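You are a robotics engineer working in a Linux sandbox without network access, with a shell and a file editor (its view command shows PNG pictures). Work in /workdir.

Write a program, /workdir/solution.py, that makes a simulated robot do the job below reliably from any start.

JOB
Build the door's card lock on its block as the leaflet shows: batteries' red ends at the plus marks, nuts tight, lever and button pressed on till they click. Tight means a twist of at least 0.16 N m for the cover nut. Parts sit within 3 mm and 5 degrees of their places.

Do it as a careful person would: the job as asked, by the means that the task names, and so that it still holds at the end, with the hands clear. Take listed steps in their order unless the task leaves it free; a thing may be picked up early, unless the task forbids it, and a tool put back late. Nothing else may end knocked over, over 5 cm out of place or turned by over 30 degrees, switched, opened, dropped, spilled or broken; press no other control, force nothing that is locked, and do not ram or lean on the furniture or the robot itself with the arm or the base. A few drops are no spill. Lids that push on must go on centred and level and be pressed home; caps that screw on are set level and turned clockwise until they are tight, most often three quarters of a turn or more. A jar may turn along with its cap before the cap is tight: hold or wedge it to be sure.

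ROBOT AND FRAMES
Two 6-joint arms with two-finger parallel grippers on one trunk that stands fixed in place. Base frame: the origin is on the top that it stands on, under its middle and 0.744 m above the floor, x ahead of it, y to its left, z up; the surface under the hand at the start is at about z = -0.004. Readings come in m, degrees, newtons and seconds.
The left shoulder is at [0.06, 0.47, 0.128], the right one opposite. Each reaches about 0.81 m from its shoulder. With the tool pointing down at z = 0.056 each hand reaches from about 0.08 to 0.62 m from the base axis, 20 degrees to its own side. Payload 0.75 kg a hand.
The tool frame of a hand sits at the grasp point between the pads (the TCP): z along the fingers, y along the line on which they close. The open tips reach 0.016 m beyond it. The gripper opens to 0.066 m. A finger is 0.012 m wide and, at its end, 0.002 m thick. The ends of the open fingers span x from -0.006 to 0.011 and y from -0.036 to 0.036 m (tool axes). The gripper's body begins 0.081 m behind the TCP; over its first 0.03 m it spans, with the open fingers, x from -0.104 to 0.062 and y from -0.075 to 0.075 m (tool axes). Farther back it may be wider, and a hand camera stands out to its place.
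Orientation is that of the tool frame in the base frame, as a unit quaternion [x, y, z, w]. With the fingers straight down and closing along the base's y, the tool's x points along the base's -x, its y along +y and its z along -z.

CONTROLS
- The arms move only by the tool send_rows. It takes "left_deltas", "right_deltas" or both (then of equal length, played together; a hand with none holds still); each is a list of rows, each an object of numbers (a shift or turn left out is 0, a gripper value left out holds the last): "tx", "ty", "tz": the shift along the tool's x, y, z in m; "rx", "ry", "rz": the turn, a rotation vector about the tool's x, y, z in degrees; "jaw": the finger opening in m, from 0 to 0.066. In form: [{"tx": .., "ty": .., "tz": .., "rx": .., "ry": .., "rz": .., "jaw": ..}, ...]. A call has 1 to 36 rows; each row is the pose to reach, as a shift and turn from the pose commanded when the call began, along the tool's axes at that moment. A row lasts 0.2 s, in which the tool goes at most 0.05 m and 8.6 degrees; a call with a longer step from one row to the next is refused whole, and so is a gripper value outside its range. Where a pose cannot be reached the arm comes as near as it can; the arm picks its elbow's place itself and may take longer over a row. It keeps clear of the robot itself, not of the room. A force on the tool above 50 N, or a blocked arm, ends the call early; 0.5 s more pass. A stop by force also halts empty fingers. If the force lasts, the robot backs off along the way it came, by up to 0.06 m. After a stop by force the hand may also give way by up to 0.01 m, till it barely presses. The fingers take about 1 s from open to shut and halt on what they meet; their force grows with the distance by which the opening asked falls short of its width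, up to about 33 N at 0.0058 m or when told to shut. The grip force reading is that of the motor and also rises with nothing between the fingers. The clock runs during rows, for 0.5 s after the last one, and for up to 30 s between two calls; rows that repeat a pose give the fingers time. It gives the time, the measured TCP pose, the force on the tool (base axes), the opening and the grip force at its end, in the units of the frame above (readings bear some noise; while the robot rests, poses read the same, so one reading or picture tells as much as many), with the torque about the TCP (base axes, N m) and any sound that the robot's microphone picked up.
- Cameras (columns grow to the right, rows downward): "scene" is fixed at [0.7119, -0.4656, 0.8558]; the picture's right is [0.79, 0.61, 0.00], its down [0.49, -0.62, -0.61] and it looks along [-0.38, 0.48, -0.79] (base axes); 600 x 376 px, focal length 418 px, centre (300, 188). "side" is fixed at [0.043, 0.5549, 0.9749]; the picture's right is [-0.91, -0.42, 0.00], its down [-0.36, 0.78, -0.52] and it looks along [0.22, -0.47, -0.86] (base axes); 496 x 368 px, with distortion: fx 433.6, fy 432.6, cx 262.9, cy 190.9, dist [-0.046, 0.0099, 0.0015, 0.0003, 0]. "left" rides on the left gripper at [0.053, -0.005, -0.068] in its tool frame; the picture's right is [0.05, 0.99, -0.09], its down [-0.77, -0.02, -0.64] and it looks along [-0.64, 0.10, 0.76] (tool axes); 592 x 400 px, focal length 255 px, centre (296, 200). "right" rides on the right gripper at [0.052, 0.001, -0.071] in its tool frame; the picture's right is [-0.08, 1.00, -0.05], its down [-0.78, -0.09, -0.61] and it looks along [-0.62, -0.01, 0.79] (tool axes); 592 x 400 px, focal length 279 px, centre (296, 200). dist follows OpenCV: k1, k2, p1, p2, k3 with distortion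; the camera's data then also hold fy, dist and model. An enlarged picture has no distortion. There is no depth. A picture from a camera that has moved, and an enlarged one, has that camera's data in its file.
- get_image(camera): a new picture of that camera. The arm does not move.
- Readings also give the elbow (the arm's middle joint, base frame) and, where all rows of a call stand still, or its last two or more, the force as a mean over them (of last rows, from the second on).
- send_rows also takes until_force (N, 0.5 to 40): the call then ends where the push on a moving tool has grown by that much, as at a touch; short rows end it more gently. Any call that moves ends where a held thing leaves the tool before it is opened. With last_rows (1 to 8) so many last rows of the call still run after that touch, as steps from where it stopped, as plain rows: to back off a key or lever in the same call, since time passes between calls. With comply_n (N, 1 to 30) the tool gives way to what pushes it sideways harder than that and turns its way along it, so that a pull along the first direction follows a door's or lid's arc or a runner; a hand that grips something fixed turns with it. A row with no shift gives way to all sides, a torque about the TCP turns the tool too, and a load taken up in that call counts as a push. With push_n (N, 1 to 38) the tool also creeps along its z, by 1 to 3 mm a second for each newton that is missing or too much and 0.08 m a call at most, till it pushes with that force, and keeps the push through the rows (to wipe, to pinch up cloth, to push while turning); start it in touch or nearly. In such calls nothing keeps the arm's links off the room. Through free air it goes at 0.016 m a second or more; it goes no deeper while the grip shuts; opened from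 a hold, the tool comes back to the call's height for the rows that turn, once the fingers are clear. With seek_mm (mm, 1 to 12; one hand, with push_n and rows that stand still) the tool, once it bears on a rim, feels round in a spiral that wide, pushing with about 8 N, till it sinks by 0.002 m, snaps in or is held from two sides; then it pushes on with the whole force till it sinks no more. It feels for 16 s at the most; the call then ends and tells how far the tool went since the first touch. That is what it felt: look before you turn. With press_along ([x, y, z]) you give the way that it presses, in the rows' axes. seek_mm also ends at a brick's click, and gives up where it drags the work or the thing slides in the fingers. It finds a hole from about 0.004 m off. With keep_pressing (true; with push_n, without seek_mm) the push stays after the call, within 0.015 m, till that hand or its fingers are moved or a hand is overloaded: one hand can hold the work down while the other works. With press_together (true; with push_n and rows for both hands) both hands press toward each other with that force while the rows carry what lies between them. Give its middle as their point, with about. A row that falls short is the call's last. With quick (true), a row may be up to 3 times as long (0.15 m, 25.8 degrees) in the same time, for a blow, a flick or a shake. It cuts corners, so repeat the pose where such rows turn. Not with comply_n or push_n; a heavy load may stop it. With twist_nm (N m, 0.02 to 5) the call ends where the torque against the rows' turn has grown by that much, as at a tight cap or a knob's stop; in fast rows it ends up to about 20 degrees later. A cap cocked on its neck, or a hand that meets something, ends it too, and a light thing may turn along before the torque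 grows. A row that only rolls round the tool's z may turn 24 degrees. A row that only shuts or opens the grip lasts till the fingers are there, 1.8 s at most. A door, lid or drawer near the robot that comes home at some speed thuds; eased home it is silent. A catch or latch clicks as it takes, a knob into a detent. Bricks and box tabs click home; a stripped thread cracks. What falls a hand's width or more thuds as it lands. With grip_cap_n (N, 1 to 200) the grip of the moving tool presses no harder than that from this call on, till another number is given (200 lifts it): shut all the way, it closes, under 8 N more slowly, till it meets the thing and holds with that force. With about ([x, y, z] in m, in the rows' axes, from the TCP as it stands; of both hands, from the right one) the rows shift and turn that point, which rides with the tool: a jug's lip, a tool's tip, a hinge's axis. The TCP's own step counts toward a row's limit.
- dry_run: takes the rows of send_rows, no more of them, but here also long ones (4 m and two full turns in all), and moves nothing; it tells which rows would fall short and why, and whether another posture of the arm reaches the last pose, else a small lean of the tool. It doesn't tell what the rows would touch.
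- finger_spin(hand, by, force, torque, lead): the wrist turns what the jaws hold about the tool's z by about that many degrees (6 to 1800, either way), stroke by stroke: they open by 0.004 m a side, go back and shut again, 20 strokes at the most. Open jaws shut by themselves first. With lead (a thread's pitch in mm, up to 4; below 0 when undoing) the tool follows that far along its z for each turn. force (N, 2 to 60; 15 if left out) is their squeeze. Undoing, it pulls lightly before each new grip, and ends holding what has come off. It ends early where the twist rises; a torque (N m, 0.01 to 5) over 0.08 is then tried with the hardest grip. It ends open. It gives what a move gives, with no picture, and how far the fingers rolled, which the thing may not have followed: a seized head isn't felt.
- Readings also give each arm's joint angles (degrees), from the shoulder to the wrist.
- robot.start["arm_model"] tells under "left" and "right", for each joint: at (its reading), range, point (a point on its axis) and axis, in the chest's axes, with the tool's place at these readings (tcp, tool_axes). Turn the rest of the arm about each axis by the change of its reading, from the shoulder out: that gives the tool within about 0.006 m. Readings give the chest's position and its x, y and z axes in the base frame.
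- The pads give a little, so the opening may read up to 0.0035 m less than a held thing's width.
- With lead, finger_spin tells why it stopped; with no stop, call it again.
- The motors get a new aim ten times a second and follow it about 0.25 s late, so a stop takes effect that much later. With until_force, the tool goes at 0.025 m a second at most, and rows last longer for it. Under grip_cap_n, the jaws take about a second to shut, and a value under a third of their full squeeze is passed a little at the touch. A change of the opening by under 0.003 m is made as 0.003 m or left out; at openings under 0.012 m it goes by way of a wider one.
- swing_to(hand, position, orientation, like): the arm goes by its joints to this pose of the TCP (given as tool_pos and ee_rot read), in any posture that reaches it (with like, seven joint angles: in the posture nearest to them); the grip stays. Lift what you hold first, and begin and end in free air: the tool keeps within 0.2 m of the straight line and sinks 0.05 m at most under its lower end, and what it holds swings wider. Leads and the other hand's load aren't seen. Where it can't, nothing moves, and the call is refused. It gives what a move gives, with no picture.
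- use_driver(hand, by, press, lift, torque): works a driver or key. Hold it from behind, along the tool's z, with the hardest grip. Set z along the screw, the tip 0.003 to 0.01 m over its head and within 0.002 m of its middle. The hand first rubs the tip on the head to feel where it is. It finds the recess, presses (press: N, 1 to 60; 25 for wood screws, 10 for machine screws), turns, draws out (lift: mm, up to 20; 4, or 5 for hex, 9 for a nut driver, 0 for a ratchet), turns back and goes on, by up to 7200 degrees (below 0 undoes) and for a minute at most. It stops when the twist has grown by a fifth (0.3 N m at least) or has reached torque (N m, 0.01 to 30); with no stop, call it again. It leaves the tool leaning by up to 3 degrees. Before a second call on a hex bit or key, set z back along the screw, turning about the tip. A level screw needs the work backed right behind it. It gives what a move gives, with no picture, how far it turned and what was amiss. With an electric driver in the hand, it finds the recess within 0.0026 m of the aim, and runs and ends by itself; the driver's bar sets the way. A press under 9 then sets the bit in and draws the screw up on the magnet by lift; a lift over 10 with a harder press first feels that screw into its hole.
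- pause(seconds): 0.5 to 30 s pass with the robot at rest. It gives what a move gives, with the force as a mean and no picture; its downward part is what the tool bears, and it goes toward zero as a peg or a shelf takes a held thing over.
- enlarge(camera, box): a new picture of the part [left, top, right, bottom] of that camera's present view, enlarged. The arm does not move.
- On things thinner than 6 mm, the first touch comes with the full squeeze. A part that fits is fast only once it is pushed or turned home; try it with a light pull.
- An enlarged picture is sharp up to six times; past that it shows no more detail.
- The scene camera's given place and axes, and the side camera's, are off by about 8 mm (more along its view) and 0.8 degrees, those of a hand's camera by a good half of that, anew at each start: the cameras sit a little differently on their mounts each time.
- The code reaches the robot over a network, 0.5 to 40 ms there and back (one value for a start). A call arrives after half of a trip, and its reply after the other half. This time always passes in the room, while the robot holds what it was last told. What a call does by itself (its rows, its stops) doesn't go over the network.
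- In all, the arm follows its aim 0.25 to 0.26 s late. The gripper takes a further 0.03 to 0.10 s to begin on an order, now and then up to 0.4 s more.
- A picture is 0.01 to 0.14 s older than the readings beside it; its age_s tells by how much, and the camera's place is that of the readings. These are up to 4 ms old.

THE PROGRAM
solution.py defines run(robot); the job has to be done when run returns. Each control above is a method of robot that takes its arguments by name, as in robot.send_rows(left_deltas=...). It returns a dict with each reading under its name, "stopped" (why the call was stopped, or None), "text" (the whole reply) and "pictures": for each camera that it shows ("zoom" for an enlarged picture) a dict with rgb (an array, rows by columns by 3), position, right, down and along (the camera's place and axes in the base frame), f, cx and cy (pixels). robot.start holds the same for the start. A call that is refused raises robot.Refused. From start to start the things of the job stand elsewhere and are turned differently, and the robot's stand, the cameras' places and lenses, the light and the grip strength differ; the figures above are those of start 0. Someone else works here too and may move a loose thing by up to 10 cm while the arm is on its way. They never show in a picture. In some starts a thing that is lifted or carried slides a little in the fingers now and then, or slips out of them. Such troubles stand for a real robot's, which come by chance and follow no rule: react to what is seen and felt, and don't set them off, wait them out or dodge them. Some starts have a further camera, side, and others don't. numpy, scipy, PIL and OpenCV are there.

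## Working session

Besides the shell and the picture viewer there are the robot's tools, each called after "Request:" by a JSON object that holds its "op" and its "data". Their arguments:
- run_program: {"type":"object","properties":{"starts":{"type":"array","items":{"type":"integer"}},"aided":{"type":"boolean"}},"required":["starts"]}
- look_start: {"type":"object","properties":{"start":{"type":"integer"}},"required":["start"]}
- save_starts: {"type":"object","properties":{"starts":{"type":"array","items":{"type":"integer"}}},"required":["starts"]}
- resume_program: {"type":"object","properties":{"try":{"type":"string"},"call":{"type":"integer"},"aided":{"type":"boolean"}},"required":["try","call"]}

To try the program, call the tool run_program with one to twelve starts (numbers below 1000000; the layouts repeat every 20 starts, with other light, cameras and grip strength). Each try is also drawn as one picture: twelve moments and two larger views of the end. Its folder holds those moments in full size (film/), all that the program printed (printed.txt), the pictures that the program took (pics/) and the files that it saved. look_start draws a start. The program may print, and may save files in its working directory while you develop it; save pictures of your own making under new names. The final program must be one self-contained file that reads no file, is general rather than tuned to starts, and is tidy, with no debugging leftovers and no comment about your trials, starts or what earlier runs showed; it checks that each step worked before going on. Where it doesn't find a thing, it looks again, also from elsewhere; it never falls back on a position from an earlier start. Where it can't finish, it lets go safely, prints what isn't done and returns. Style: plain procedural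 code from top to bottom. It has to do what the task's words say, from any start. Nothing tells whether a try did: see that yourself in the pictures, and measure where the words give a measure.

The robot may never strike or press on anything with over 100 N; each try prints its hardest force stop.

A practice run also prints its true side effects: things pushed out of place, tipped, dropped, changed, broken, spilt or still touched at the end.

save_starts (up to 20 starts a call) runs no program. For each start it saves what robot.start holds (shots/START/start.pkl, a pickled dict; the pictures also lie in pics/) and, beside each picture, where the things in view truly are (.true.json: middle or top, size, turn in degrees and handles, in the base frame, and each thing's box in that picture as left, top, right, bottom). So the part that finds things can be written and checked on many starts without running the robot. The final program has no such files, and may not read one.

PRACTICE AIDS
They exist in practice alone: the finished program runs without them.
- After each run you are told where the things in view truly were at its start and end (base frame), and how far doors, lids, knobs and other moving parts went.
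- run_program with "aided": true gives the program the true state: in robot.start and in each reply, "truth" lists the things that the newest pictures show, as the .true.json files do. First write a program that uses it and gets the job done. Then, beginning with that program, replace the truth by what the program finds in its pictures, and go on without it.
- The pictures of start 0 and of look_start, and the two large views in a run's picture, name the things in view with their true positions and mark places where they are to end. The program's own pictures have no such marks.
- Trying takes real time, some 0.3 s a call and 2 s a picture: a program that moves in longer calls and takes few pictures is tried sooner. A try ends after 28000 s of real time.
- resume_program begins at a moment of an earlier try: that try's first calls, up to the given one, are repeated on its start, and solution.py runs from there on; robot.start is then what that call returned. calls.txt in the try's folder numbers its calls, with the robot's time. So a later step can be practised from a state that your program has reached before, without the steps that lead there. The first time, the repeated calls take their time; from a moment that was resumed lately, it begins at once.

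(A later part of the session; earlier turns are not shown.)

Request:
{"op": "run_program", "data": {"starts": [124,108,110,111,112,113,114,115,117,118,119,120]}}

```text
start 124: the program ran to its end; ended at 1390 s after 824 calls; force stops 0; side effects: none; picture: runs/043_start124/film.png
truly, at the start (base frame, m): square spindle middle [0.466, 0.234, 0.043], turned -15.0 degrees; spring cassette middle [0.436, 0.399, 0.011], turned 122.0 degrees; clutch wheel middle [0.392, 0.27, 0.015], turned 34.0 degrees; bolt bush middle [0.364, -0.316, 0.016], turned -170.0 degrees; lock motor middle [0.205, 0.12, 0.02], turned -166.0 degrees; reader circuit middle [0.293, 0.372, 0.018], turned -52.0 degrees; battery holder middle [0.241, -0.355, 0.017], turned -127.0 degrees; lock battery middle [0.25, -0.288, 0.016], turned 154.0 degrees; lock battery middle [0.542, -0.245, 0.016], turned 174.0 degrees; lock battery middle [0.262, -0.238, 0.016], turned 36.0 degrees; lock cover middle [0.285, -0.016, 0.03], turned 93.0 degrees; cover nut middle [0.372, -0.365, 0.018], turned -133.0 degrees; cover nut middle [0.458, 0.307, 0.018], turned 153.0 degrees; bolt button middle [0.407, -0.425, 0.01], turned 6.0 degrees; lock lever middle [0.268, 0.24, 0.022], turned 75.0 degrees; lock block middle [0.43, -0.008, 0.052], turned -87.0 degrees
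truly, at the end (base frame, m): square spindle middle [0.426, 0.047, 0.069], turned 4.0 degrees; spring cassette middle [0.426, 0.047, 0.061], turned -85.0 degrees; clutch wheel middle [0.426, 0.046, 0.073], turned -176.0 degrees; bolt bush middle [0.423, 0.093, 0.062], turned -178.0 degrees; lock motor middle [0.428, 0.003, 0.066], turned -87.0 degrees; reader circuit middle [0.431, -0.032, 0.064], turned -86.0 degrees; battery holder middle [0.434, -0.095, 0.063], turned -86.0 degrees; lock battery middle [0.452, -0.093, 0.065], turned -86.0 degrees; lock battery middle [0.434, -0.094, 0.065], turned 93.0 degrees; lock battery middle [0.417, -0.096, 0.065], turned -86.0 degrees; lock cover middle [0.43, -0.007, 0.074], turned -87.0 degrees; cover nut middle [0.437, -0.144, 0.093], turned 124.0 degrees; cover nut middle [0.422, 0.128, 0.093], turned 66.0 degrees; bolt button middle [0.424, 0.094, 0.096], turned 11.0 degrees; lock lever middle [0.387, 0.045, 0.103], turned -87.0 degrees
Once more: the button can't be pressed.
The lock is built.

start 108: the program ran to its end; ended at 1344 s after 750 calls; force stops 0; side effects: none; picture: runs/043_start108/film.png
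truly, at the start (base frame, m): square spindle middle [0.452, 0.278, 0.038], turned -93.0 degrees; spring cassette middle [0.496, 0.417, 0.01], turned -135.0 degrees; clutch wheel middle [0.276, 0.306, 0.01], turned 127.0 degrees; bolt bush middle [0.182, 0.243, 0.01], turned -139.0 degrees; lock motor middle [0.177, 0.183, 0.014], turned -111.0 degrees; reader circuit middle [0.408, 0.379, 0.012], turned -123.0 degrees; battery holder middle [0.393, -0.294, 0.011], turned -117.0 degrees; lock battery middle [0.474, -0.269, 0.011], turned -104.0 degrees; lock battery middle [0.206, -0.153, 0.011], turned 49.0 degrees; lock battery middle [0.412, -0.196, 0.011], turned -67.0 degrees; lock cover middle [0.26, 0.036, 0.025], turned 86.0 degrees; cover nut middle [0.296, -0.219, 0.012], turned -41.0 degrees; cover nut middle [0.299, -0.279, 0.012], turned 153.0 degrees; bolt button middle [0.309, -0.371, 0.004], turned 34.0 degrees; lock lever middle [0.229, 0.313, 0.022], turned 177.0 degrees; lock block middle [0.391, 0.041, 0.046], turned -93.0 degrees
truly, at the end (base frame, m): square spindle middle [0.393, 0.097, 0.064], turned 177.0 degrees; spring cassette middle [0.393, 0.096, 0.056], turned -93.0 degrees; clutch wheel middle [0.393, 0.096, 0.068], turned -4.0 degrees; bolt bush middle [0.395, 0.143, 0.056], turned 126.0 degrees; lock motor middle [0.39, 0.053, 0.06], turned -92.0 degrees; reader circuit middle [0.389, 0.018, 0.058], turned -92.0 degrees; battery holder middle [0.387, -0.046, 0.057], turned -93.0 degrees; lock battery middle [0.405, -0.046, 0.06], turned -92.0 degrees; lock battery middle [0.369, -0.044, 0.06], turned -93.0 degrees; lock battery middle [0.387, -0.045, 0.06], turned 87.0 degrees; lock cover middle [0.391, 0.041, 0.069], turned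 -92.0 degrees; cover nut middle [0.396, 0.177, 0.087], turned -131.0 degrees; cover nut middle [0.385, -0.094, 0.087], turned 141.0 degrees; bolt button middle [0.395, 0.143, 0.091], turned -58.0 degrees; lock lever middle [0.353, 0.098, 0.097], turned -92.0 degrees; lock block middle [0.391, 0.042, 0.046], turned -92.0 degrees
Once more: the cover is not where it was.
The lock is built.

start 110: the program ran to its end; ended at 1797 s after 1570 calls; force stops 0; side effects: none; picture: runs/043_start110/film.png
truly, at the start (base frame, m): square spindle middle [0.473, 0.269, 0.044], turned 165.0 degrees; spring cassette middle [0.485, 0.414, 0.016], turned -139.0 degrees; clutch wheel middle [0.369, 0.249, 0.016], turned -95.0 degrees; bolt bush middle [0.184, 0.269, 0.005], turned -51.0 degrees; lock motor middle [0.297, 0.278, 0.02], turned -139.0 degrees; reader circuit middle [0.383, 0.426, 0.015], turned -147.0 degrees; battery holder middle [0.48, -0.377, 0.014], turned 57.0 degrees; lock battery middle [0.288, -0.271, 0.017], turned -128.0 degrees; lock battery middle [0.506, -0.218, 0.017], turned 22.0 degrees; lock battery middle [0.419, -0.24, 0.017], turned -39.0 degrees; lock cover middle [0.304, 0.045, 0.031], turned -77.0 degrees; cover nut middle [0.355, -0.176, 0.018], turned -74.0 degrees; cover nut middle [0.31, -0.328, 0.018], turned -51.0 degrees; bolt button middle [0.36, -0.312, 0.021], turned -105.0 degrees; lock lever middle [0.243, 0.301, 0.028], turned -178.0 degrees; lock block middle [0.433, 0.027, 0.052], turned -88.0 degrees
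truly, at the end (base frame, m): square spindle middle [0.431, 0.082, 0.07], turned 2.0 degrees; spring cassette middle [0.431, 0.082, 0.062], turned -88.0 degrees; clutch wheel middle [0.431, 0.082, 0.074], turned 0.0 degrees; lock motor middle [0.433, 0.038, 0.066], turned -88.0 degrees; reader circuit middle [0.434, 0.004, 0.064], turned -88.0 degrees; battery holder middle [0.436, -0.06, 0.063], turned -88.0 degrees; lock battery middle [0.454, -0.059, 0.066], turned -88.0 degrees; lock battery middle [0.418, -0.061, 0.066], turned -87.0 degrees; lock battery middle [0.436, -0.06, 0.066], turned 92.0 degrees; lock cover middle [0.434, 0.028, 0.075], turned -88.0 degrees; cover nut middle [0.224, -0.004, 0.019], turned -6.0 degrees; cover nut middle [0.439, -0.109, 0.093], turned 97.0 degrees; bolt button middle [0.36, -0.312, 0.021], turned -105.0 degrees; lock lever middle [0.244, 0.301, 0.028], turned -178.0 degrees
Once more: the nut is not where it was.
Once more: the nut is not where it was.
Once more: no hand can take the nut as it lies.
Once more: no hand can take the nut as it lies.
Once more: no hand can take the nut as it lies.
Stopped because the nut is not where it was.  Not fitted: nut, lever, button.

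start 111: the program ran to its end; ended at 1380 s after 773 calls; force stops 1, the hardest at 50 N; side effects: none; picture: runs/043_start111/film.png
truly, at the start (base frame, m): square spindle middle [0.488, 0.298, 0.039], turned 14.0 degrees; spring cassette middle [0.539, 0.332, 0.011], turned 100.0 degrees; clutch wheel middle [0.421, 0.44, 0.011], turned 124.0 degrees; bolt bush middle [0.541, 0.406, 0.012], turned 62.0 degrees; lock motor middle [0.301, 0.315, 0.016], turned 85.0 degrees; reader circuit middle [0.48, 0.431, 0.014], turned -128.0 degrees; battery holder middle [0.401, -0.358, 0.007], turned 14.0 degrees; lock battery middle [0.504, -0.225, 0.012], turned 55.0 degrees; lock battery middle [0.403, -0.182, 0.012], turned -94.0 degrees; lock battery middle [0.34, -0.139, 0.012], turned 13.0 degrees; lock cover middle [0.261, 0.106, 0.026], turned -96.0 degrees; cover nut middle [0.256, -0.143, 0.014], turned 22.0 degrees; cover nut middle [0.314, -0.294, 0.014], turned -2.0 degrees; bolt button middle [0.36, -0.235, 0.017], turned -46.0 degrees; lock lever middle [0.225, 0.314, 0.009], turned 125.0 degrees; lock block middle [0.421, 0.063, 0.048], turned -94.0 degrees
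truly, at the end (base frame, m): square spindle middle [0.423, 0.117, 0.065], turned -95.0 degrees; spring cassette middle [0.423, 0.117, 0.057], turned 175.0 degrees; clutch wheel middle [0.424, 0.117, 0.069], turned -97.0 degrees; bolt bush middle [0.428, 0.164, 0.058], turned -28.0 degrees; lock motor middle [0.42, 0.074, 0.062], turned -95.0 degrees; reader circuit middle [0.417, 0.039, 0.06], turned -95.0 degrees; battery holder middle [0.412, -0.024, 0.059], turned -95.0 degrees; lock battery middle [0.43, -0.026, 0.061], turned -95.0 degrees; lock battery middle [0.413, -0.023, 0.062], turned 85.0 degrees; lock battery middle [0.394, -0.021, 0.061], turned -95.0 degrees; lock cover middle [0.419, 0.062, 0.07], turned -95.0 degrees; cover nut middle [0.43, 0.198, 0.089], turned -45.0 degrees; cover nut middle [0.408, -0.073, 0.089], turned 178.0 degrees; bolt button middle [0.428, 0.164, 0.092], turned -140.0 degrees; lock lever middle [0.384, 0.12, 0.098], turned -95.0 degrees; door lock work board middle [0.361, 0.067, 0.011], turned -94.0 degrees
The lock is built.

start 112: the program ran to its end; ended at 1279 s after 869 calls; force stops 0; side effects: none; picture: runs/043_start112/film.png
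truly, at the start (base frame, m): square spindle middle [0.374, 0.203, 0.039], turned -44.0 degrees; spring cassette middle [0.405, 0.326, 0.011], turned -124.0 degrees; clutch wheel middle [0.334, 0.25, 0.011], turned -116.0 degrees; bolt bush middle [0.221, -0.388, 0.011], turned -90.0 degrees; lock motor middle [0.286, 0.219, 0.015], turned -114.0 degrees; reader circuit middle [0.251, 0.346, 0.009], turned 118.0 degrees; battery holder middle [0.47, -0.353, 0.012], turned -50.0 degrees; lock battery middle [0.473, -0.244, 0.012], turned 98.0 degrees; lock battery middle [0.161, -0.211, 0.012], turned -59.0 degrees; lock battery middle [0.148, -0.093, 0.012], turned -51.0 degrees; lock cover middle [0.228, -0.067, 0.026], turned 86.0 degrees; cover nut middle [0.251, -0.28, 0.013], turned 85.0 degrees; cover nut middle [0.189, 0.307, 0.013], turned -93.0 degrees; bolt button middle [0.329, -0.472, 0.005], turned -120.0 degrees; lock lever middle [0.161, 0.175, 0.017], turned -156.0 degrees; lock block middle [0.363, -0.053, 0.047], turned -86.0 degrees
truly, at the end (base frame, m): square spindle middle [0.358, 0.002, 0.065], turned -177.0 degrees; spring cassette middle [0.359, 0.002, 0.057], turned 93.0 degrees; clutch wheel middle [0.358, 0.002, 0.069], turned -178.0 degrees; bolt bush middle [0.355, 0.05, 0.057], turned -128.0 degrees; lock motor middle [0.362, -0.041, 0.061], turned -86.0 degrees; reader circuit middle [0.364, -0.077, 0.059], turned -86.0 degrees; battery holder middle [0.369, -0.14, 0.058], turned -86.0 degrees; lock battery middle [0.387, -0.138, 0.061], turned -86.0 degrees; lock battery middle [0.369, -0.139, 0.061], turned 94.0 degrees; lock battery middle [0.351, -0.141, 0.061], turned -86.0 degrees; lock cover middle [0.363, -0.052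, 0.07], turned -86.0 degrees; cover nut middle [0.372, -0.188, 0.088], turned 99.0 degrees; cover nut middle [0.353, 0.083, 0.088], turned -179.0 degrees; bolt button middle [0.355, 0.049, 0.092], turned -85.0 degrees; lock lever middle [0.319, 0.0, 0.098], turned -87.0 degrees; lock block middle [0.362, -0.053, 0.047], turned -86.0 degrees
The lock is built.

start 113: the program ran to its end; ended at 1454 s after 891 calls; force stops 0; side effects: none; picture: runs/043_start113/film.png
truly, at the start (base frame, m): square spindle middle [0.501, 0.265, 0.043], turned -169.0 degrees; spring cassette middle [0.273, 0.42, 0.015], turned 1.0 degrees; clutch wheel middle [0.453, 0.289, 0.015], turned 86.0 degrees; bolt bush middle [0.483, 0.404, 0.016], turned -114.0 degrees; lock motor middle [0.547, 0.274, 0.02], turned 100.0 degrees; reader circuit middle [0.348, 0.428, 0.018], turned 21.0 degrees; battery holder middle [0.432, -0.335, 0.017], turned -163.0 degrees; lock battery middle [0.334, -0.215, 0.016], turned -173.0 degrees; lock battery middle [0.193, -0.134, 0.016], turned 170.0 degrees; lock battery middle [0.241, -0.183, 0.016], turned 85.0 degrees; lock cover middle [0.23, 0.044, 0.03], turned -100.0 degrees; cover nut middle [0.254, -0.241, 0.018], turned -90.0 degrees; cover nut middle [0.285, -0.275, 0.018], turned -106.0 degrees; bolt button middle [0.337, -0.32, 0.021], turned 169.0 degrees; lock lever middle [0.262, 0.331, 0.022], turned 96.0 degrees; lock block middle [0.424, 0.032, 0.052], turned -97.0 degrees
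truly, at the end (base frame, m): square spindle middle [0.43, 0.087, 0.069], turned -7.0 degrees; spring cassette middle [0.43, 0.086, 0.061], turned 174.0 degrees; clutch wheel middle [0.431, 0.086, 0.073], turned 171.0 degrees; bolt bush middle [0.435, 0.133, 0.062], turned -17.0 degrees; lock motor middle [0.425, 0.044, 0.066], turned -97.0 degrees; reader circuit middle [0.421, 0.009, 0.064], turned -96.0 degrees; battery holder middle [0.415, -0.055, 0.063], turned -96.0 degrees; lock battery middle [0.433, -0.057, 0.065], turned -96.0 degrees; lock battery middle [0.397, -0.054, 0.065], turned -96.0 degrees; lock battery middle [0.415, -0.056, 0.065], turned 83.0 degrees; lock cover middle [0.425, 0.031, 0.074], turned -96.0 degrees; cover nut middle [0.439, 0.167, 0.093], turned -152.0 degrees; cover nut middle [0.409, -0.103, 0.093], turned -98.0 degrees; bolt button middle [0.436, 0.133, 0.096], turned -92.0 degrees; lock lever middle [0.391, 0.091, 0.103], turned -96.0 degrees; door lock work board middle [0.365, 0.039, 0.015], turned -97.0 degrees
The lock is built.

start 114: the program ran to its end; ended at 1364 s after 883 calls; force stops 0; side effects: none; picture: runs/043_start114/film.png
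truly, at the start (base frame, m): square spindle middle [0.425, 0.211, 0.043], turned 152.0 degrees; spring cassette middle [0.23, 0.324, 0.015], turned 159.0 degrees; clutch wheel middle [0.426, 0.275, 0.015], turned 61.0 degrees; bolt bush middle [0.468, 0.299, 0.016], turned -50.0 degrees; lock motor middle [0.328, 0.148, 0.02], turned 110.0 degrees; reader circuit middle [0.398, 0.325, 0.018], turned -97.0 degrees; battery holder middle [0.454, -0.479, 0.006], turned -13.0 degrees; lock battery middle [0.524, -0.315, 0.015], turned 174.0 degrees; lock battery middle [0.222, -0.305, 0.016], turned 92.0 degrees; lock battery middle [0.183, -0.166, 0.016], turned -66.0 degrees; lock cover middle [0.245, -0.045, 0.03], turned -89.0 degrees; cover nut middle [0.271, -0.342, 0.018], turned 93.0 degrees; cover nut middle [0.354, -0.423, 0.018], turned -81.0 degrees; bolt button middle [0.378, -0.469, 0.01], turned -155.0 degrees; lock lever middle [0.186, 0.156, 0.019], turned -76.0 degrees; lock block middle [0.397, -0.053, 0.052], turned -86.0 degrees
truly, at the end (base frame, m): square spindle middle [0.394, 0.001, 0.069], turned -177.0 degrees; spring cassette middle [0.394, 0.002, 0.061], turned -177.0 degrees; clutch wheel middle [0.394, 0.001, 0.073], turned -179.0 degrees; bolt bush middle [0.391, 0.049, 0.062], turned 44.0 degrees; lock motor middle [0.397, -0.042, 0.066], turned 93.0 degrees; reader circuit middle [0.399, -0.077, 0.064], turned -87.0 degrees; battery holder middle [0.402, -0.141, 0.063], turned -87.0 degrees; lock battery middle [0.42, -0.14, 0.065], turned -87.0 degrees; lock battery middle [0.385, -0.143, 0.065], turned -87.0 degrees; lock cover middle [0.397, -0.053, 0.074], turned -87.0 degrees; cover nut middle [0.389, 0.082, 0.093],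 turned -78.0 degrees; cover nut middle [0.405, -0.189, 0.093], turned -58.0 degrees; bolt button middle [0.391, 0.048, 0.096], turned -132.0 degrees; lock lever middle [0.354, -0.001, 0.103], turned -87.0 degrees; lock block middle [0.397, -0.054, 0.052], turned -87.0 degrees; door lock work board middle [0.338, -0.057, 0.015], turned -86.0 degrees
Once more: the nut is not where it was.
The lock is built.

start 115: the program ran to its end; ended at 1405 s after 853 calls; force stops 1, the hardest at 50 N; side effects: none; picture: runs/043_start115/film.png
truly, at the start (base frame, m): square spindle middle [0.425, 0.21, 0.038], turned -91.0 degrees; spring cassette middle [0.396, 0.268, 0.01], turned 136.0 degrees; clutch wheel middle [0.3, 0.091, 0.01], turned 67.0 degrees; bolt bush middle [0.292, 0.322, 0.01], turned -175.0 degrees; lock motor middle [0.221, 0.138, 0.014], turned 175.0 degrees; reader circuit middle [0.416, 0.345, 0.012], turned 177.0 degrees; battery holder middle [0.335, -0.453, 0.007], turned -41.0 degrees; lock battery middle [0.47, -0.273, 0.011], turned -85.0 degrees; lock battery middle [0.42, -0.278, 0.011], turned -85.0 degrees; lock battery middle [0.508, -0.223, 0.011], turned 86.0 degrees; lock cover middle [0.239, -0.079, 0.025], turned 85.0 degrees; cover nut middle [0.29, -0.282, 0.012], turned 130.0 degrees; cover nut middle [0.253, -0.415, 0.012], turned 67.0 degrees; bolt button middle [0.324, -0.339, 0.015], turned 28.0 degrees; lock lever middle [0.168, 0.24, 0.022], turned 164.0 degrees; lock block middle [0.398, -0.034, 0.046], turned -85.0 degrees
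truly, at the end (base frame, m): square spindle middle [0.393, 0.021, 0.064], turned 97.0 degrees; spring cassette middle [0.393, 0.02, 0.056], turned -174.0 degrees; clutch wheel middle [0.393, 0.02, 0.068], turned 6.0 degrees; bolt bush middle [0.388, 0.068, 0.056], turned -109.0 degrees; lock motor middle [0.397, -0.023, 0.06], turned 95.0 degrees; reader circuit middle [0.4, -0.058, 0.058], turned -84.0 degrees; battery holder middle [0.406, -0.12, 0.057], turned -85.0 degrees; lock battery middle [0.406, -0.12, 0.06], turned 96.0 degrees; lock battery middle [0.424, -0.118, 0.06], turned -85.0 degrees; lock battery middle [0.388, -0.123, 0.06], turned -85.0 degrees; lock cover middle [0.397, -0.033, 0.069], turned -85.0 degrees; cover nut middle [0.385, 0.102, 0.087], turned 44.0 degrees; cover nut middle [0.41, -0.169, 0.087], turned 80.0 degrees; bolt button middle [0.388, 0.068, 0.091], turned 109.0 degrees; lock lever middle [0.354, 0.016, 0.097], turned -82.0 degrees; door lock work board middle [0.338, -0.039, 0.009], turned -85.0 degrees
The lock is built.

start 117: the program ran to its end; ended at 1449 s after 923 calls; force stops 0; side effects: none; picture: runs/043_start117/film.png
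truly, at the start (base frame, m): square spindle middle [0.465, 0.216, 0.039], turned 158.0 degrees; spring cassette middle [0.353, 0.343, 0.011], turned -9.0 degrees; clutch wheel middle [0.407, 0.249, 0.011], turned 113.0 degrees; bolt bush middle [0.543, 0.342, 0.001], turned -105.0 degrees; lock motor middle [0.186, -0.06, 0.016], turned -177.0 degrees; reader circuit middle [0.444, 0.343, 0.014], turned 80.0 degrees; battery holder middle [0.419, -0.373, 0.013], turned 24.0 degrees; lock battery middle [0.465, -0.135, 0.012], turned 81.0 degrees; lock battery middle [0.514, -0.295, 0.001], turned -91.0 degrees; lock battery middle [0.396, -0.277, 0.012], turned 88.0 degrees; lock cover middle [0.256, -0.02, 0.026], turned 94.0 degrees; cover nut middle [0.216, -0.232, 0.014], turned -108.0 degrees; cover nut middle [0.223, -0.387, 0.014], turned 4.0 degrees; bolt button middle [0.336, -0.385, 0.017], turned -131.0 degrees; lock lever middle [0.205, 0.234, 0.015], turned -70.0 degrees; lock block middle [0.396, -0.02, 0.048], turned -94.0 degrees
truly, at the end (base frame, m): spring cassette middle [0.401, 0.036, 0.057], turned -4.0 degrees; clutch wheel middle [0.401, 0.036, 0.069], turned -95.0 degrees; lock motor middle [0.397, -0.007, 0.062], turned -94.0 degrees; reader circuit middle [0.395, -0.044, 0.06], turned -94.0 degrees; battery holder middle [0.391, -0.105, 0.059], turned -94.0 degrees; lock battery middle [0.372, -0.104, 0.062], turned -94.0 degrees; lock battery middle [0.409, -0.106, 0.061], turned -94.0 degrees; lock battery middle [0.391, -0.105, 0.062], turned 86.0 degrees; lock cover middle [0.396, -0.019, 0.07], turned -94.0 degrees; cover nut middle [0.406, 0.117, 0.089], turned 174.0 degrees; cover nut middle [0.387, -0.155, 0.089], turned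 87.0 degrees; bolt button middle [0.404, 0.083, 0.092], turned -45.0 degrees; lock lever middle [0.361, 0.039, 0.099], turned -94.0 degrees
Once more: the battery is not where it was.
The lock is built.

start 118: the program ran to its end; ended at 1409 s after 868 calls; force stops 0; side effects: none; picture: runs/043_start118/film.png
truly, at the start (base frame, m): square spindle middle [0.433, 0.197, 0.039], turned 78.0 degrees; spring cassette middle [0.358, 0.326, 0.011], turned 27.0 degrees; clutch wheel middle [0.315, 0.178, 0.011], turned -52.0 degrees; bolt bush middle [0.35, -0.311, 0.011], turned -110.0 degrees; lock motor middle [0.288, 0.215, 0.015], turned -65.0 degrees; reader circuit middle [0.453, 0.34, 0.013], turned -154.0 degrees; battery holder middle [0.385, -0.395, 0.012], turned 3.0 degrees; lock battery middle [0.546, -0.3, 0.009], turned 12.0 degrees; lock battery middle [0.24, -0.355, 0.011], turned 176.0 degrees; lock battery middle [0.505, -0.168, 0.011], turned 77.0 degrees; lock cover middle [0.3, -0.074, 0.026], turned -85.0 degrees; cover nut middle [0.258, 0.329, 0.013], turned -20.0 degrees; cover nut middle [0.289, -0.39, 0.013], turned 162.0 degrees; bolt button middle [0.417, -0.459, 0.005], turned 127.0 degrees; lock lever middle [0.177, 0.145, 0.017], turned 174.0 degrees; lock block middle [0.408, -0.047, 0.047], turned -84.0 degrees
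truly, at the end (base frame, m): square spindle middle [0.403, 0.008, 0.065], turned 94.0 degrees; spring cassette middle [0.403, 0.008, 0.057], turned 4.0 degrees; clutch wheel middle [0.403, 0.008, 0.069], turned -177.0 degrees; bolt bush middle [0.398, 0.055, 0.057], turned -149.0 degrees; lock motor middle [0.406, -0.034, 0.061], turned 96.0 degrees; reader circuit middle [0.411, -0.071, 0.059], turned -84.0 degrees; battery holder middle [0.418, -0.134, 0.058], turned -84.0 degrees; lock battery middle [0.436, -0.131, 0.061], turned -84.0 degrees; lock battery middle [0.4, -0.135, 0.06], turned -84.0 degrees; lock cover middle [0.409, -0.046, 0.069], turned -84.0 degrees; cover nut middle [0.395, 0.088, 0.088], turned -100.0 degrees; cover nut middle [0.422, -0.182, 0.088], turned 174.0 degrees; bolt button middle [0.398, 0.055, 0.091], turned 41.0 degrees; lock lever middle [0.364, 0.004, 0.098], turned -85.0 degrees; door lock work board middle [0.348, -0.053, 0.01], turned -84.0 degrees; lock block middle [0.408, -0.047, 0.047], turned -84.0 degrees
Once more: the button can't be put in as it is held.
The lock is built.

start 119: the program ran to its end; ended at 1385 s after 834 calls; force stops 0; side effects: none; picture: runs/043_start119/film.png
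truly, at the start (base frame, m): square spindle middle [0.464, 0.285, 0.043], turned 102.0 degrees; spring cassette middle [0.524, 0.409, 0.015], turned 73.0 degrees; clutch wheel middle [0.381, 0.313, 0.015], turned -52.0 degrees; bolt bush middle [0.332, 0.46, 0.01], turned 124.0 degrees; lock motor middle [0.415, 0.353, 0.02], turned -48.0 degrees; reader circuit middle [0.394, 0.467, 0.012], turned 164.0 degrees; battery holder middle [0.334, -0.358, 0.012], turned 75.0 degrees; lock battery middle [0.172, -0.19, 0.016], turned 98.0 degrees; lock battery middle [0.332, -0.23, 0.016], turned 160.0 degrees; lock battery middle [0.212, -0.119, 0.016], turned 71.0 degrees; lock cover middle [0.212, 0.089, 0.03], turned 69.0 degrees; cover nut middle [0.25, -0.196, 0.018], turned -48.0 degrees; cover nut middle [0.248, -0.249, 0.018], turned 46.0 degrees; bolt button middle [0.294, -0.297, 0.021], turned -61.0 degrees; lock lever middle [0.296, 0.293, 0.021], turned 59.0 degrees; lock block middle [0.39, 0.052, 0.051], turned -96.0 degrees
truly, at the end (base frame, m): square spindle middle [0.394, 0.106, 0.069], turned -7.0 degrees; spring cassette middle [0.394, 0.106, 0.061], turned 84.0 degrees; clutch wheel middle [0.394, 0.106, 0.073], turned -98.0 degrees; bolt bush middle [0.399, 0.153, 0.062], turned -61.0 degrees; lock motor middle [0.39, 0.063, 0.066], turned 84.0 degrees; reader circuit middle [0.386, 0.028, 0.064], turned -96.0 degrees; battery holder middle [0.379, -0.036, 0.063], turned -96.0 degrees; lock battery middle [0.38, -0.036, 0.065], turned 84.0 degrees; lock battery middle [0.397, -0.037, 0.065], turned -96.0 degrees; lock battery middle [0.361, -0.035, 0.065], turned -96.0 degrees; lock cover middle [0.388, 0.052, 0.074], turned -97.0 degrees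; cover nut middle [0.403, 0.186, 0.092], turned -134.0 degrees; cover nut middle [0.373, -0.084, 0.092], turned 58.0 degrees; bolt button middle [0.4, 0.153, 0.096], turned -155.0 degrees; lock lever middle [0.355, 0.11, 0.102], turned -96.0 degrees; door lock work board middle [0.33, 0.058, 0.015], turned -96.0 degrees
The lock is built.

start 120: the program ran to its end; ended at 1399 s after 848 calls; force stops 0; side effects: none; picture: runs/043_start120/film.png
truly, at the start (base frame, m): square spindle middle [0.427, 0.303, 0.041], turned -14.0 degrees; spring cassette middle [0.4, 0.454, 0.008], turned -47.0 degrees; clutch wheel middle [0.473, 0.341, 0.013], turned -128.0 degrees; bolt bush middle [0.455, 0.377, 0.013], turned 87.0 degrees; lock motor middle [0.33, 0.246, 0.017], turned -178.0 degrees; reader circuit middle [0.218, 0.402, 0.015], turned -77.0 degrees; battery holder middle [0.241, -0.255, 0.014], turned -178.0 degrees; lock battery middle [0.501, -0.234, 0.013], turned 60.0 degrees; lock battery middle [0.326, -0.142, 0.013], turned 176.0 degrees; lock battery middle [0.205, -0.038, 0.013], turned -137.0 degrees; lock cover middle [0.277, 0.041, 0.028], turned 98.0 degrees; cover nut middle [0.321, -0.198, 0.015], turned -21.0 degrees; cover nut middle [0.33, -0.373, 0.005], turned 4.0 degrees; bolt button middle [0.386, -0.377, 0.007], turned 86.0 degrees; lock lever middle [0.17, 0.268, 0.016], turned -58.0 degrees; lock block middle [0.412, 0.048, 0.049], turned -87.0 degrees
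truly, at the end (base frame, m): square spindle middle [0.408, 0.102, 0.067], turned -177.0 degrees; spring cassette middle [0.408, 0.102, 0.059], turned -87.0 degrees; clutch wheel middle [0.408, 0.102, 0.071], turned 92.0 degrees; bolt bush middle [0.405, 0.149, 0.059], turned 40.0 degrees; lock motor middle [0.41, 0.06, 0.063], turned -87.0 degrees; reader circuit middle [0.412, 0.024, 0.061], turned -87.0 degrees; battery holder middle [0.416, -0.04, 0.06], turned -86.0 degrees; lock battery middle [0.435, -0.039, 0.063], turned -86.0 degrees; lock battery middle [0.416, -0.041, 0.063], turned 94.0 degrees; lock battery middle [0.399, -0.04, 0.063], turned -86.0 degrees; lock cover middle [0.412, 0.047, 0.072], turned -87.0 degrees; cover nut middle [0.419, -0.088, 0.09], turned 151.0 degrees; cover nut middle [0.403, 0.183, 0.09], turned -144.0 degrees; bolt button middle [0.405, 0.149, 0.093], turned 0.0 degrees; lock lever middle [0.368, 0.1, 0.1], turned -87.0 degrees; lock block middle [0.411, 0.047, 0.049], turned -87.0 degrees
The lock is built.
```

```bash
cd /workdir && grep -H TROUBLE runs/043_*/log.txt | cut -c1-220; cat dev/lg.sh; grep -n "STEP 1[12]\|FOUND\|plan nut\|measure nut" runs/043_start110/log.txt | cut -c1-250 | tail -60
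```

```text
runs/043_start108/log.txt:[361 636s] TROUBLE the cover is not where it was ['do_step', 'bring', 'take_hold']
runs/043_start110/log.txt:[614 1031s] TROUBLE the nut is not where it was ['do_step', 'bring', 'take_hold']
runs/043_start110/log.txt:[705 1194s] TROUBLE the nut is not where it was ['do_step', 'bring', 'take_hold']
runs/043_start110/log.txt:[1248 1348s] TROUBLE no hand can take the nut as it lies ['do_step', 'bring', 'take_hold']
runs/043_start110/log.txt:[1516 1522s] TROUBLE no hand can take the nut as it lies ['do_step', 'bring', 'take_hold']
runs/043_start110/log.txt:[1532 1643s] TROUBLE no hand can take the nut as it lies ['do_step', 'bring', 'take_hold']
runs/043_start110/log.txt:[1567 1788s] TROUBLE the nut is not where it was ['do_step', 'bring', 'take_hold']
runs/043_start114/log.txt:[619 951s] TROUBLE the nut is not where it was ['do_step', 'bring', 'take_hold']
runs/043_start117/log.txt:[332 597s] TROUBLE the battery is not where it was ['do_step', 'bring', 'take_hold']
runs/043_start118/log.txt:[826 1308s] TROUBLE the button can't be put in as it is held ['do_step', 'bring', 'insert']
runs/043_start124/log.txt:[797 1334s] TROUBLE the button can't be pressed ['do_step', 'tamp']
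#!/bin/bash
# lg.sh run start from to
awk -v a=$3 -v b=$4 '{n=substr($1,2)+0} n>=a && n<=b' /workdir/runs/$1_start$2/log.txt | sed -E 's/ +/ /g; s/\[ /[/g; s/ \]/]/g; s/^\[([0-9]+) [0-9]+s\]/\1/; s/([0-9]\.[0-9])[0-9]( |\])/\1\2/g' | cut -c1-${5:-150}
472:[591 985s]  measure nut True share 0.63 moved [-1.02 -2.63 -0.36 -0.27  0.87 -0.  ] tilt 0.0 rest -0.3
474:[593 987s]  measure nut True share 0.48 moved [ 0.11 -0.18  0.29  0.   -0.01 -0.  ] tilt 0.0 rest -0.0
491:[610 1019s] plan nut left w 20.0 tilt 0 direct q [70. 36. 75. -0. 71.  2.] cpu 0.2
495:[614 1031s]  measure nut False share 0.00 moved [0. 0. 0. 0. 0. 0.] tilt 0.0 rest 0.0
499:[616 1035s] STEP 12 nut cpu 83
533:[682 1142s] FOUND 17 views cpu 5 nut 0.20 [ 354 -581    5] t1
534:[682 1142s] plan nut right w 20.0 tilt 0 ('via', array([0.24, 0.  , 0.01])) q [-20.   7. 126.   0.  48. -23.] cpu 0.8
537:[685 1148s]  measure nut True share 0.65 moved [-1.12 -0.89  1.3  -0.24  0.53 -0.  ] tilt 0.0 rest 1.3
539:[687 1150s]  measure nut True share 0.58 moved [-0.01  0.08  0.22 -0.   -0.   -0.  ] tilt 0.0 rest 1.6
553:[701 1182s] plan nut left w 20.0 tilt 0 direct q [69. 36. 75. -0. 71. 32.] cpu 0.2
557:[705 1194s]  measure nut False share 0.00 moved [0. 0. 0. 0. 0. 0.] tilt 0.0 rest 0.0
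561:[707 1198s] STEP 12 nut cpu 91
583:[749 1267s] FOUND 11 views cpu 4 nut 0.44 [ 315 -513    5] t179
585:[900 1271s] plan nut right w 20.0 tilt -44 ('via', array([ 0.23, -0.05,  0.02])) q [ 22.  10. 137. -46.  63. 143.] cpu 12.2
587:[902 1290s]  measure nut True share 0.44 moved [ -0.35  -1.86   1.57  -1.22   0.22 -19.86] tilt 180.0 rest 1.6
588:[1018 1290s] plan nut right w 20.0 tilt -44 ('via', array([ 0.23, -0.05,  0.02])) q [ 17.  15. 127. -36.  73. 148.] cpu 12.3
590:[1020 1306s]  measure nut True share 0.50 moved [  0.62  -0.17  -0.     0.    -0.   -20.94] tilt 180.0 rest 1.6
591:[1132 1306s] plan nut right w 20.0 tilt 44 ('via', array([ 0.23, -0.05,  0.02])) q [ 11.  21. 118. -26.  81. -25.] cpu 12.2
593:[1134 1328s]  measure nut True share 0.42 moved [-0.69 -1.03  0.64 -0.    0.   59.28] tilt 180.0 rest 2.2
594:[1246 1328s] plan nut right w 20.0 tilt -44 ('via', array([ 0.23, -0.05,  0.02])) q [ 24.   4. 146. -59.  56. 141.] cpu 11.7
596:[1248 1348s]  measure nut True share 0.51 moved [ -0.46   1.02  -0.46   0.    -0.   -38.79] tilt 180.0 rest 1.7
600:[1250 1352s] STEP 12 nut cpu 145
601:[1349 1352s] plan nut right w 20.0 tilt -44 ('via', array([ 0.23, -0.05,  0.02])) q [ 17.  15. 127. -36.  73. 148.] cpu 11.8
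603:[1351 1368s]  measure nut True share 0.49 moved [  1.3   -0.22  -0.47   0.    -0.   -39.28] tilt 180.0 rest 1.3
604:[1456 1368s] plan nut right w 20.0 tilt 44 ('via', array([ 0.23, -0.05,  0.02])) q [  5.  25. 112. -18.  86. -19.] cpu 11.7
606:[1458 1388s]  measure nut True share 0.38 moved [  -0.63   -1.03  -15.5  -155.82  -90.1    -0.02] tilt 0.0 rest 2.7
607:[1459 1388s] plan nut right w 20.0 tilt 0 ('via', array([0.24, 0.  , 0.01])) q [ -10.   -3.  138.   -0.   46. -146.] cpu 1.0
609:[1461 1395s]  measure nut True share 0.46 moved [ 0.9  -0.37  1.21  0.01 -0.   -0.  ] tilt 0.0 rest 3.9
611:[1463 1397s]  measure nut True share 0.46 moved [-0.37  0.   -0.04 -0.    0.02  0.  ] tilt 0.0 rest 3.9
625:[1477 1428s] plan nut left w 20.0 tilt 0 direct q [69. 36. 76. -0. 71. 62.] cpu 0.2
629:[1481 1440s]  measure nut True share 0.47 moved [  0.06   2.49  17.86 -88.77 156.59  -0.01] tilt 180.0 rest 0.9
630:[1507 1440s] plan nut left w 20.0 tilt 36 ('via', array([0.23, 0.01, 0.02])) q [56. 28. 98. 46. 50. 89.] cpu 18.9
632:[1509 1464s]  measure nut True share 0.45 moved [  0.3    0.45   0.22   0.     0.   -59.19] tilt 180.0 rest 1.1
633:[1510 1464s] plan nut left w 20.0 tilt 36 ('via', array([0.23, 0.01, 0.02])) q [ 83.  44.  68. -34.  86. -55.] cpu 18.2
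635:[1513 1494s]  measure nut True share 0.47 moved [ -0.02  -0.35   0.06   0.    -0.   -41.56] tilt 180.0 rest 1.2
636:[1513 1494s] plan nut left w 20.0 tilt 36 ('via', array([0.23, 0.01, 0.02])) q [55. 31. 92. 43. 59. 83.] cpu 18.0
638:[1516 1522s]  measure nut True share 0.45 moved [ 0.26  0.23  0.02 -0.    0.   26.01] tilt 180.0 rest 1.2
642:[1518 1526s] STEP 12 nut cpu 229
643:[1519 1526s] plan nut left w 20.0 tilt 36 ('via', array([0.23, 0.01, 0.02])) q [ 83.  44.  68. -34.  85. -55.] cpu 18.0
645:[1522 1555s]  measure nut True share 0.46 moved [ -0.24  -0.49   0.01   0.    -0.   -26.54] tilt 180.0 rest 1.2
646:[1522 1555s] plan nut left w 20.0 tilt 36 ('via', array([0.23, 0.01, 0.02])) q [ 59.  23. 107.  49.  35. 102.] cpu 18.1
648:[1525 1584s]  measure nut True share 0.45 moved [-0.08  0.43 -0.14 -0.    0.   51.97] tilt 180.0 rest 1.1
649:[1525 1584s] plan nut left w 20.0 tilt 36 ('via', array([0.23, 0.01, 0.02])) q [ 84.  42.  72. -35.  82. -57.] cpu 17.9
651:[1528 1614s]  measure nut True share 0.45 moved [  0.22  -0.6    0.08   0.    -0.   -56.71] tilt 180.0 rest 1.2
652:[1529 1614s] plan nut left w 20.0 tilt 36 ('via', array([0.23, 0.01, 0.02])) q [ 58.  24. 105.  49.  39.  98.] cpu 18.1
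654:[1532 1643s]  measure nut True share 0.46 moved [ 0.04  0.74 -0.11 -0.    0.   56.37] tilt 180.0 rest 1.1
658:[1534 1648s] STEP 12 nut cpu 304
659:[1534 1648s] plan nut left w 20.0 tilt 36 ('via', array([0.23, 0.01, 0.02])) q [ 84.  42.  72. -36.  81. -57.] cpu 17.7
661:[1537 1676s]  measure nut True share 0.46 moved [ -0.26  -0.51   0.11   0.    -0.   -49.03] tilt 180.0 rest 1.2
662:[1537 1676s] plan nut left w 20.0 tilt 36 ('via', array([0.23, 0.01, 0.02])) q [ 78.  21. 110. -50.  29. -97.] cpu 17.2
664:[1539 1697s]  measure nut True share 0.46 moved [ -0.5   -0.04   0.27   0.    -0.   -58.21] tilt 180.0 rest 1.4
665:[1539 1697s] plan nut left w 20.0 tilt 36 ('via', array([0.23, 0.01, 0.02])) q [ 79.  22. 109. -50.  31. -95.] cpu 17.9
667:[1541 1717s]  measure nut True share 0.46 moved [ 0.11 -0.13 -0.3   0.    0.   -0.13] tilt 180.0 rest 1.1
669:[1543 1720s]  measure nut True share 0.44 moved [ -0.29   0.05   0.18  -0.    -0.   -11.45] tilt 180.0 rest 1.3
684:[1558 1751s] plan nut right w 20.0 tilt -56 ('via', array([0.24, 0.  , 0.01])) q [ 64.  21. 108.  39.  27. -63.] cpu 1.4
687:[1561 1764s]  measure nut True share 0.24 moved [ -3.46 -25.2  -10.31 -82.52  43.85 -46.71] tilt 0.0 rest -0.3
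688:[1561 1764s] plan nut left w 20.0 tilt 0 direct q [ 71.  38.  71.  -0.  73. -86.] cpu 0.2
691:[1564 1776s]  measure nut True share 0.41 moved [ -0.89  21.29  10.39  70.57 -67.1   68.61] tilt 89.6 rest 0.1
692:[1564 1776s] plan nut right w 20.0 tilt -56 ('via', array([0.24, 0.  , 0.01])) q [ 64.  20. 109.  38.  26. -60.] cpu 1.4
695:[1567 1788s]  measure nut False share 0.00 moved [0. 0. 0. 0. 0. 0.] tilt 89.6 rest 0.1
```

View /workdir/runs/043_start110/film.png

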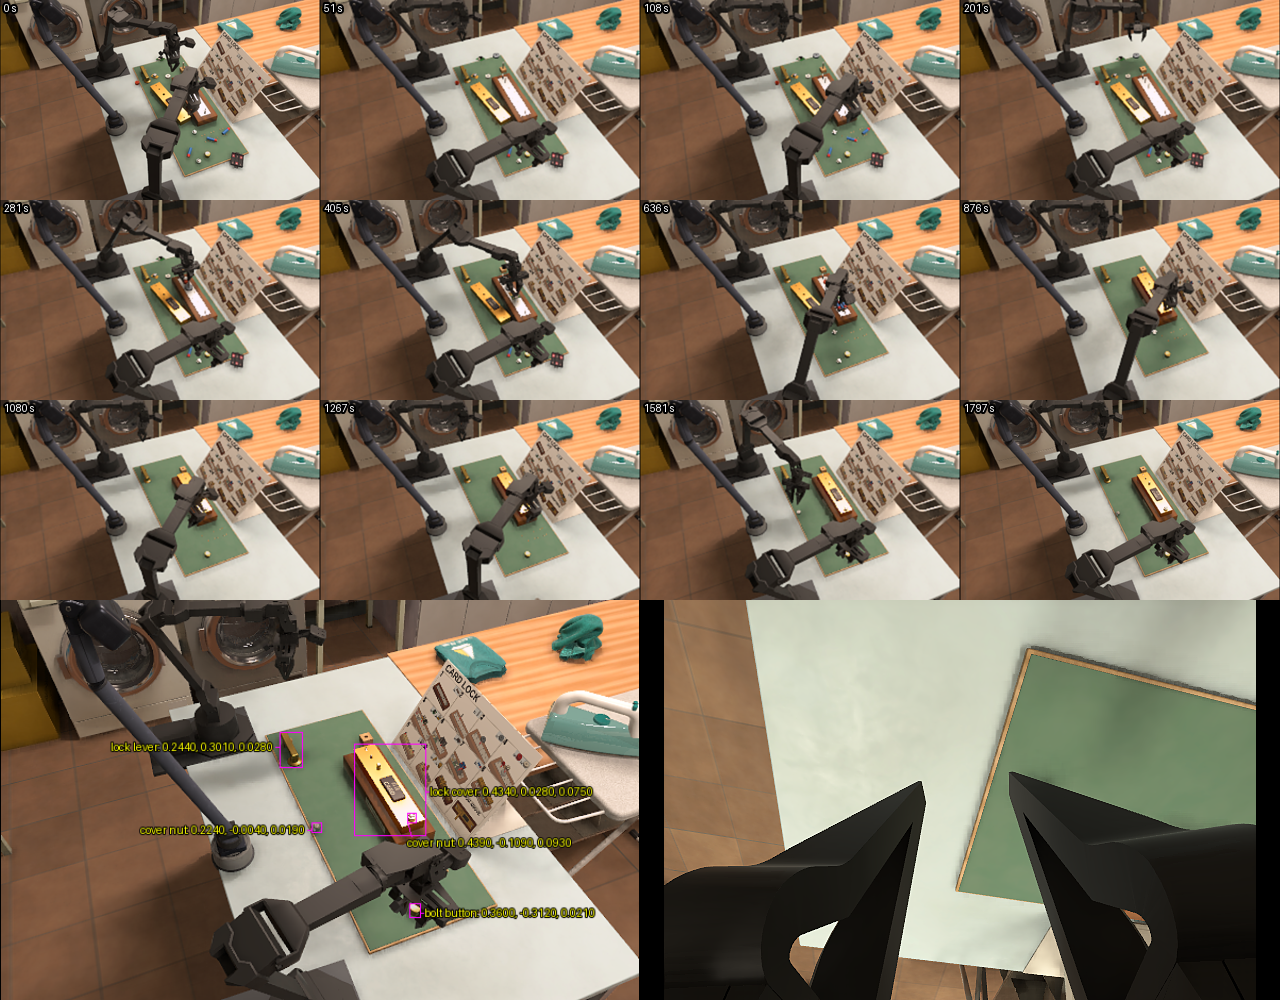

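```bash
cd /workdir && dev/lg.sh 043 110 585 620 200; dev/lg.sh 043 110 682 707 200; ls runs/043_start110 | grep -E "^o0(59|60|61|68|69|70)"
```

```text
585 twist 0.278 q6 109.8 [445.7 -113.0 99.8] open 18.1 F [8.2 8.1 -0.4]
586 jaw 66.0 -> 65.9 tips 30.7 F [-0.4 0.5 -0.2]
587 feel err [1.2 -2.0 0.3 -0.0 -0.0 -1.5] F [-9.4 -8.9 -3.1] z 140.2
588 lock share 0.61/0.6 trim [-0.0 -0.9 0.6 -0.0 0.0 0.0]
588 SEATED nut share 0.41/0.7 score 0.6 off [0.4 0.6 -0.5 -0.0 0.8 0.] False
588 STEP 12 nut cpu 80
588 plan nut right w 20.0 tilt 0 ('via', array([0.24, 0. , 0.0])) q [45. 22. 100. -1. 59. 43.] cpu 0.8
589 jaw 33.0 -> 33.0 tips 72.9 F [-11.3 -10.6 -4.7]
590 travel right err [0.3 0.1 -1.8 0.0 -0.0 -0.2] q [45. 18. 96. -1. 67. 43.] took 8
591 measure nut True share 0.6 moved [-1.0 -2.6 -0.3 -0.2 0.8 -0.] tilt 0.0 rest -0.3
592 glide err [0.6 -1.0 1.7 0.0 -0.3 0.2] F [0.6 2.2 4.3] z 49.5
593 measure nut True share 0.4 moved [0.1 -0.1 0.2 0. -0.0 -0.] tilt 0.0 rest -0.0
594 glide err [-2.0 0.3 0.9 0.3 0.2 0.1] F [1. 2.1 3.2] z 27.0
595 glide err [0.3 1.1 0.0 0.1 0.0 0.0] F [-6. -5.4 0.2] z 26.1
596 glide err [0.4 0.3 -1.5 -0.1 0.0 0.0] F [2.2 2.2 2.4] z 24.5
597 glide err [-0.3 0.1 -1.5 -0.4 0.0 -0.0] F [4.8 3.7 -3.8] z 24.6
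598 jaw 0.0 -> 18.6 tips -43.3 F [5.3 3. -0.3]
599 feel err [0.4 0.5 0.7 -0.0 -0.0 0.0] F [1.6 1.5 -5.9] z 38.5
600 glide err [-0.5 -1.5 0.8 -0.0 0.0 -0.3] F [-0.6 0.4 -5.6] z 74.6
601 held share 0.61/0.6 open 18.6 moved [0.5 -0.0 0.0 0.0 0.0 -1.7]
602 travel right err [0.9 0.0 -0.4 -0.3 0.2 -0.0] q [69. 34. 73. 0. 75. 143.] took 4
603 held share 0.74/0.7 open 18.6 moved [0.0 0.0 -0.0 -0.1 0.0 -0.3]
604 glide err [-1.0 -0.0 0.0 0.2 -0.1 0.2] F [0.3 0.6 3.7] z 31.9
605 feel err [-0.9 -0.2 1.1 0.0 -0.0 -0.1] F [0.1 1.5 2.2] z 25.4
606 relax moved [-0.2 -0.3 -0.0 -0.0 0.0 0.] F [1.2 3.4 -0.4]
607 jaw 25.0 -> 24.6 tips -43.7 F [-1.9 -2.6 -2.1]
608 feel err [0.0 0.9 -0.4 0.0 -0.0 0.0] F [1.3 1.9 -4.9] z 31.0
610 glide err [-0.0 -0.1 -0.5 0.1 -0.0 0.0] F [-0.4 -0.1 -6.8] z 72.9
610 plan nut left w 20.0 tilt 0 direct q [70. 36. 75. -0. 71. 2.] cpu 0.2
611 travel right err [0.4 0.7 1.5 -0.3 -0.3 -0.0] q [13. -24. 116. -1. 88. -8.] took 6
612 jaw 33.0 -> 33.4 tips 137.5 F [3.1 -0.5 -0.4]
613 travel left err [-2.9 1.0 3.4 0.1 -0.0 0.0] q [70. 32. 71. -1. 79. 3.] took 6
614 measure nut False share 0.0 moved [0. 0. 0. 0. 0. 0.] tilt 0.0 rest 0.0
614 TROUBLE the nut is not where it was ['do_step', 'bring', 'take_hold']
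615 jaw 33.4 -> 33.4 tips 8.4 F [-3.3 8.5 -0.5]
616 feel err [-0.1 1.3 -2.7 0.1 0.0 -0.0] F [-0.1 -1. -3.8] z 119.8
616 STEP 12 nut cpu 83
617 travel left err [0.6 0.9 -1.0 -0.0 0.3 -0.5] q [72. 31. 42. 6. 107. 75.] took 4
620 reply send_rows {} None heard: thud
620 travel left err [1.8 -2.0 -0.1 -0.1 -0.2 0.5] q [68. -7. 97. 3. 89. -5.] took 4
682 FOUND 17 views cpu 5 nut 0.2 [354 -581 5] t1
682 plan nut right w 20.0 tilt 0 ('via', array([0.24, 0. , 0.0])) q [-20. 7. 126. 0. 48. -23.] cpu 0.8
683 jaw 33.0 -> 32.6 tips 171.7 F [-3.6 0.2 -1.9]
684 travel right err [0.6 -2.4 -1.3 0.0 -0.0 -0.0] q [-21. 1. 122. 0. 58. -24.] took 6
685 measure nut True share 0.6 moved [-1.1 -0.8 1.3 -0.2 0.5 -0.] tilt 0.0 rest 1.3
686 glide err [-0.8 0.1 1.4 0.0 -0.1 -0.0] F [1.7 -1.2 3.3] z 39.9
687 measure nut True share 0.5 moved [-0.0 0.0 0.2 -0. -0. -0.] tilt 0.0 rest 1.6
688 glide err [0.7 0.1 0.2 0.1 0.1 0.2] F [1.7 -0.9 3.8] z 16.9
689 jaw 0.0 -> 19.4 tips -52.5 F [-0.2 0.6 2.2]
690 feel err [1.0 -0.6 -0.9 0.1 0.2 -0.0] F [-0.5 -1. -5.9] z 27.6
691 glide err [-0.9 0.2 -1.7 0.1 0.5 0.2] F [0.4 -0.5 -5.3] z 62.8
692 held share 0.65/0.6 open 19.4 moved [0.2 0.0 0.0 -0.3 -0.0 0.0]
693 travel right err [-0.5 -1.1 1.7 0.1 -0.1 0.1] q [69. 32. 75. 0. 74. 140.] took 8
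694 held share 0.71/0.7 open 19.4 moved [-0.0 0.0 -0. -0.2 -0.0 -0.0]
695 glide err [-0.2 0.5 0.6 0.1 0.0 -0.1] F [0.8 1.3 3.] z 32.8
696 feel err [0.2 0.8 0.5 0.0 0.0 -0.1] F [0.6 0.8 2.6] z 25.2
697 relax moved [-0.2 -0.3 -0.0 -0.1 0.0 0.] F [-1.6 -3. -1.9]
698 jaw 25.0 -> 25.3 tips -44.1 F [-2.6 -6.3 -1.]
699 feel err [1.3 1.9 2.7 0.1 -0.3 0.0] F [1.9 4.7 -3.5] z 33.7
701 glide err [-0.2 0.2 -0.1 0. -0.2 0.1] F [-0.1 0.7 -5.5] z 72.9
701 plan nut left w 20.0 tilt 0 direct q [69. 36. 75. -0. 71. 32.] cpu 0.2
702 travel right err [0.0 0.3 1.3 -0.1 -0.2 -0.1] q [13. -24. 117. -0. 88. -8.] took 6
703 jaw 33.0 -> 33.0 tips 139.1 F [5. -1.3 1.7]
704 travel left err [-3.2 -1.8 0.6 -0.1 -0.1 -0.1] q [70. 33. 71. -1. 78. 33.] took 7
705 measure nut False share 0.0 moved [0. 0. 0. 0. 0. 0.] tilt 0.0 rest 0.0
705 TROUBLE the nut is not where it was ['do_step', 'bring', 'take_hold']
706 jaw 33.0 -> 33.0 tips 5.4 F [-3.5 9.6 -0.1]
707 feel err [0.3 0.5 -0.6 0.4 0.1 0.0] F [1.7 -2. -4.2] z 118.9
707 STEP 12 nut cpu 91
o0591_m_nut.jpg
o0593_m_nut.jpg
o0601_h_nut.jpg
o0603_h_nut.jpg
o0614_m_nut.jpg
o0685_m_nut.jpg
o0687_m_nut.jpg
o0692_h_nut.jpg
o0694_h_nut.jpg
o0705_m_nut.jpg
```

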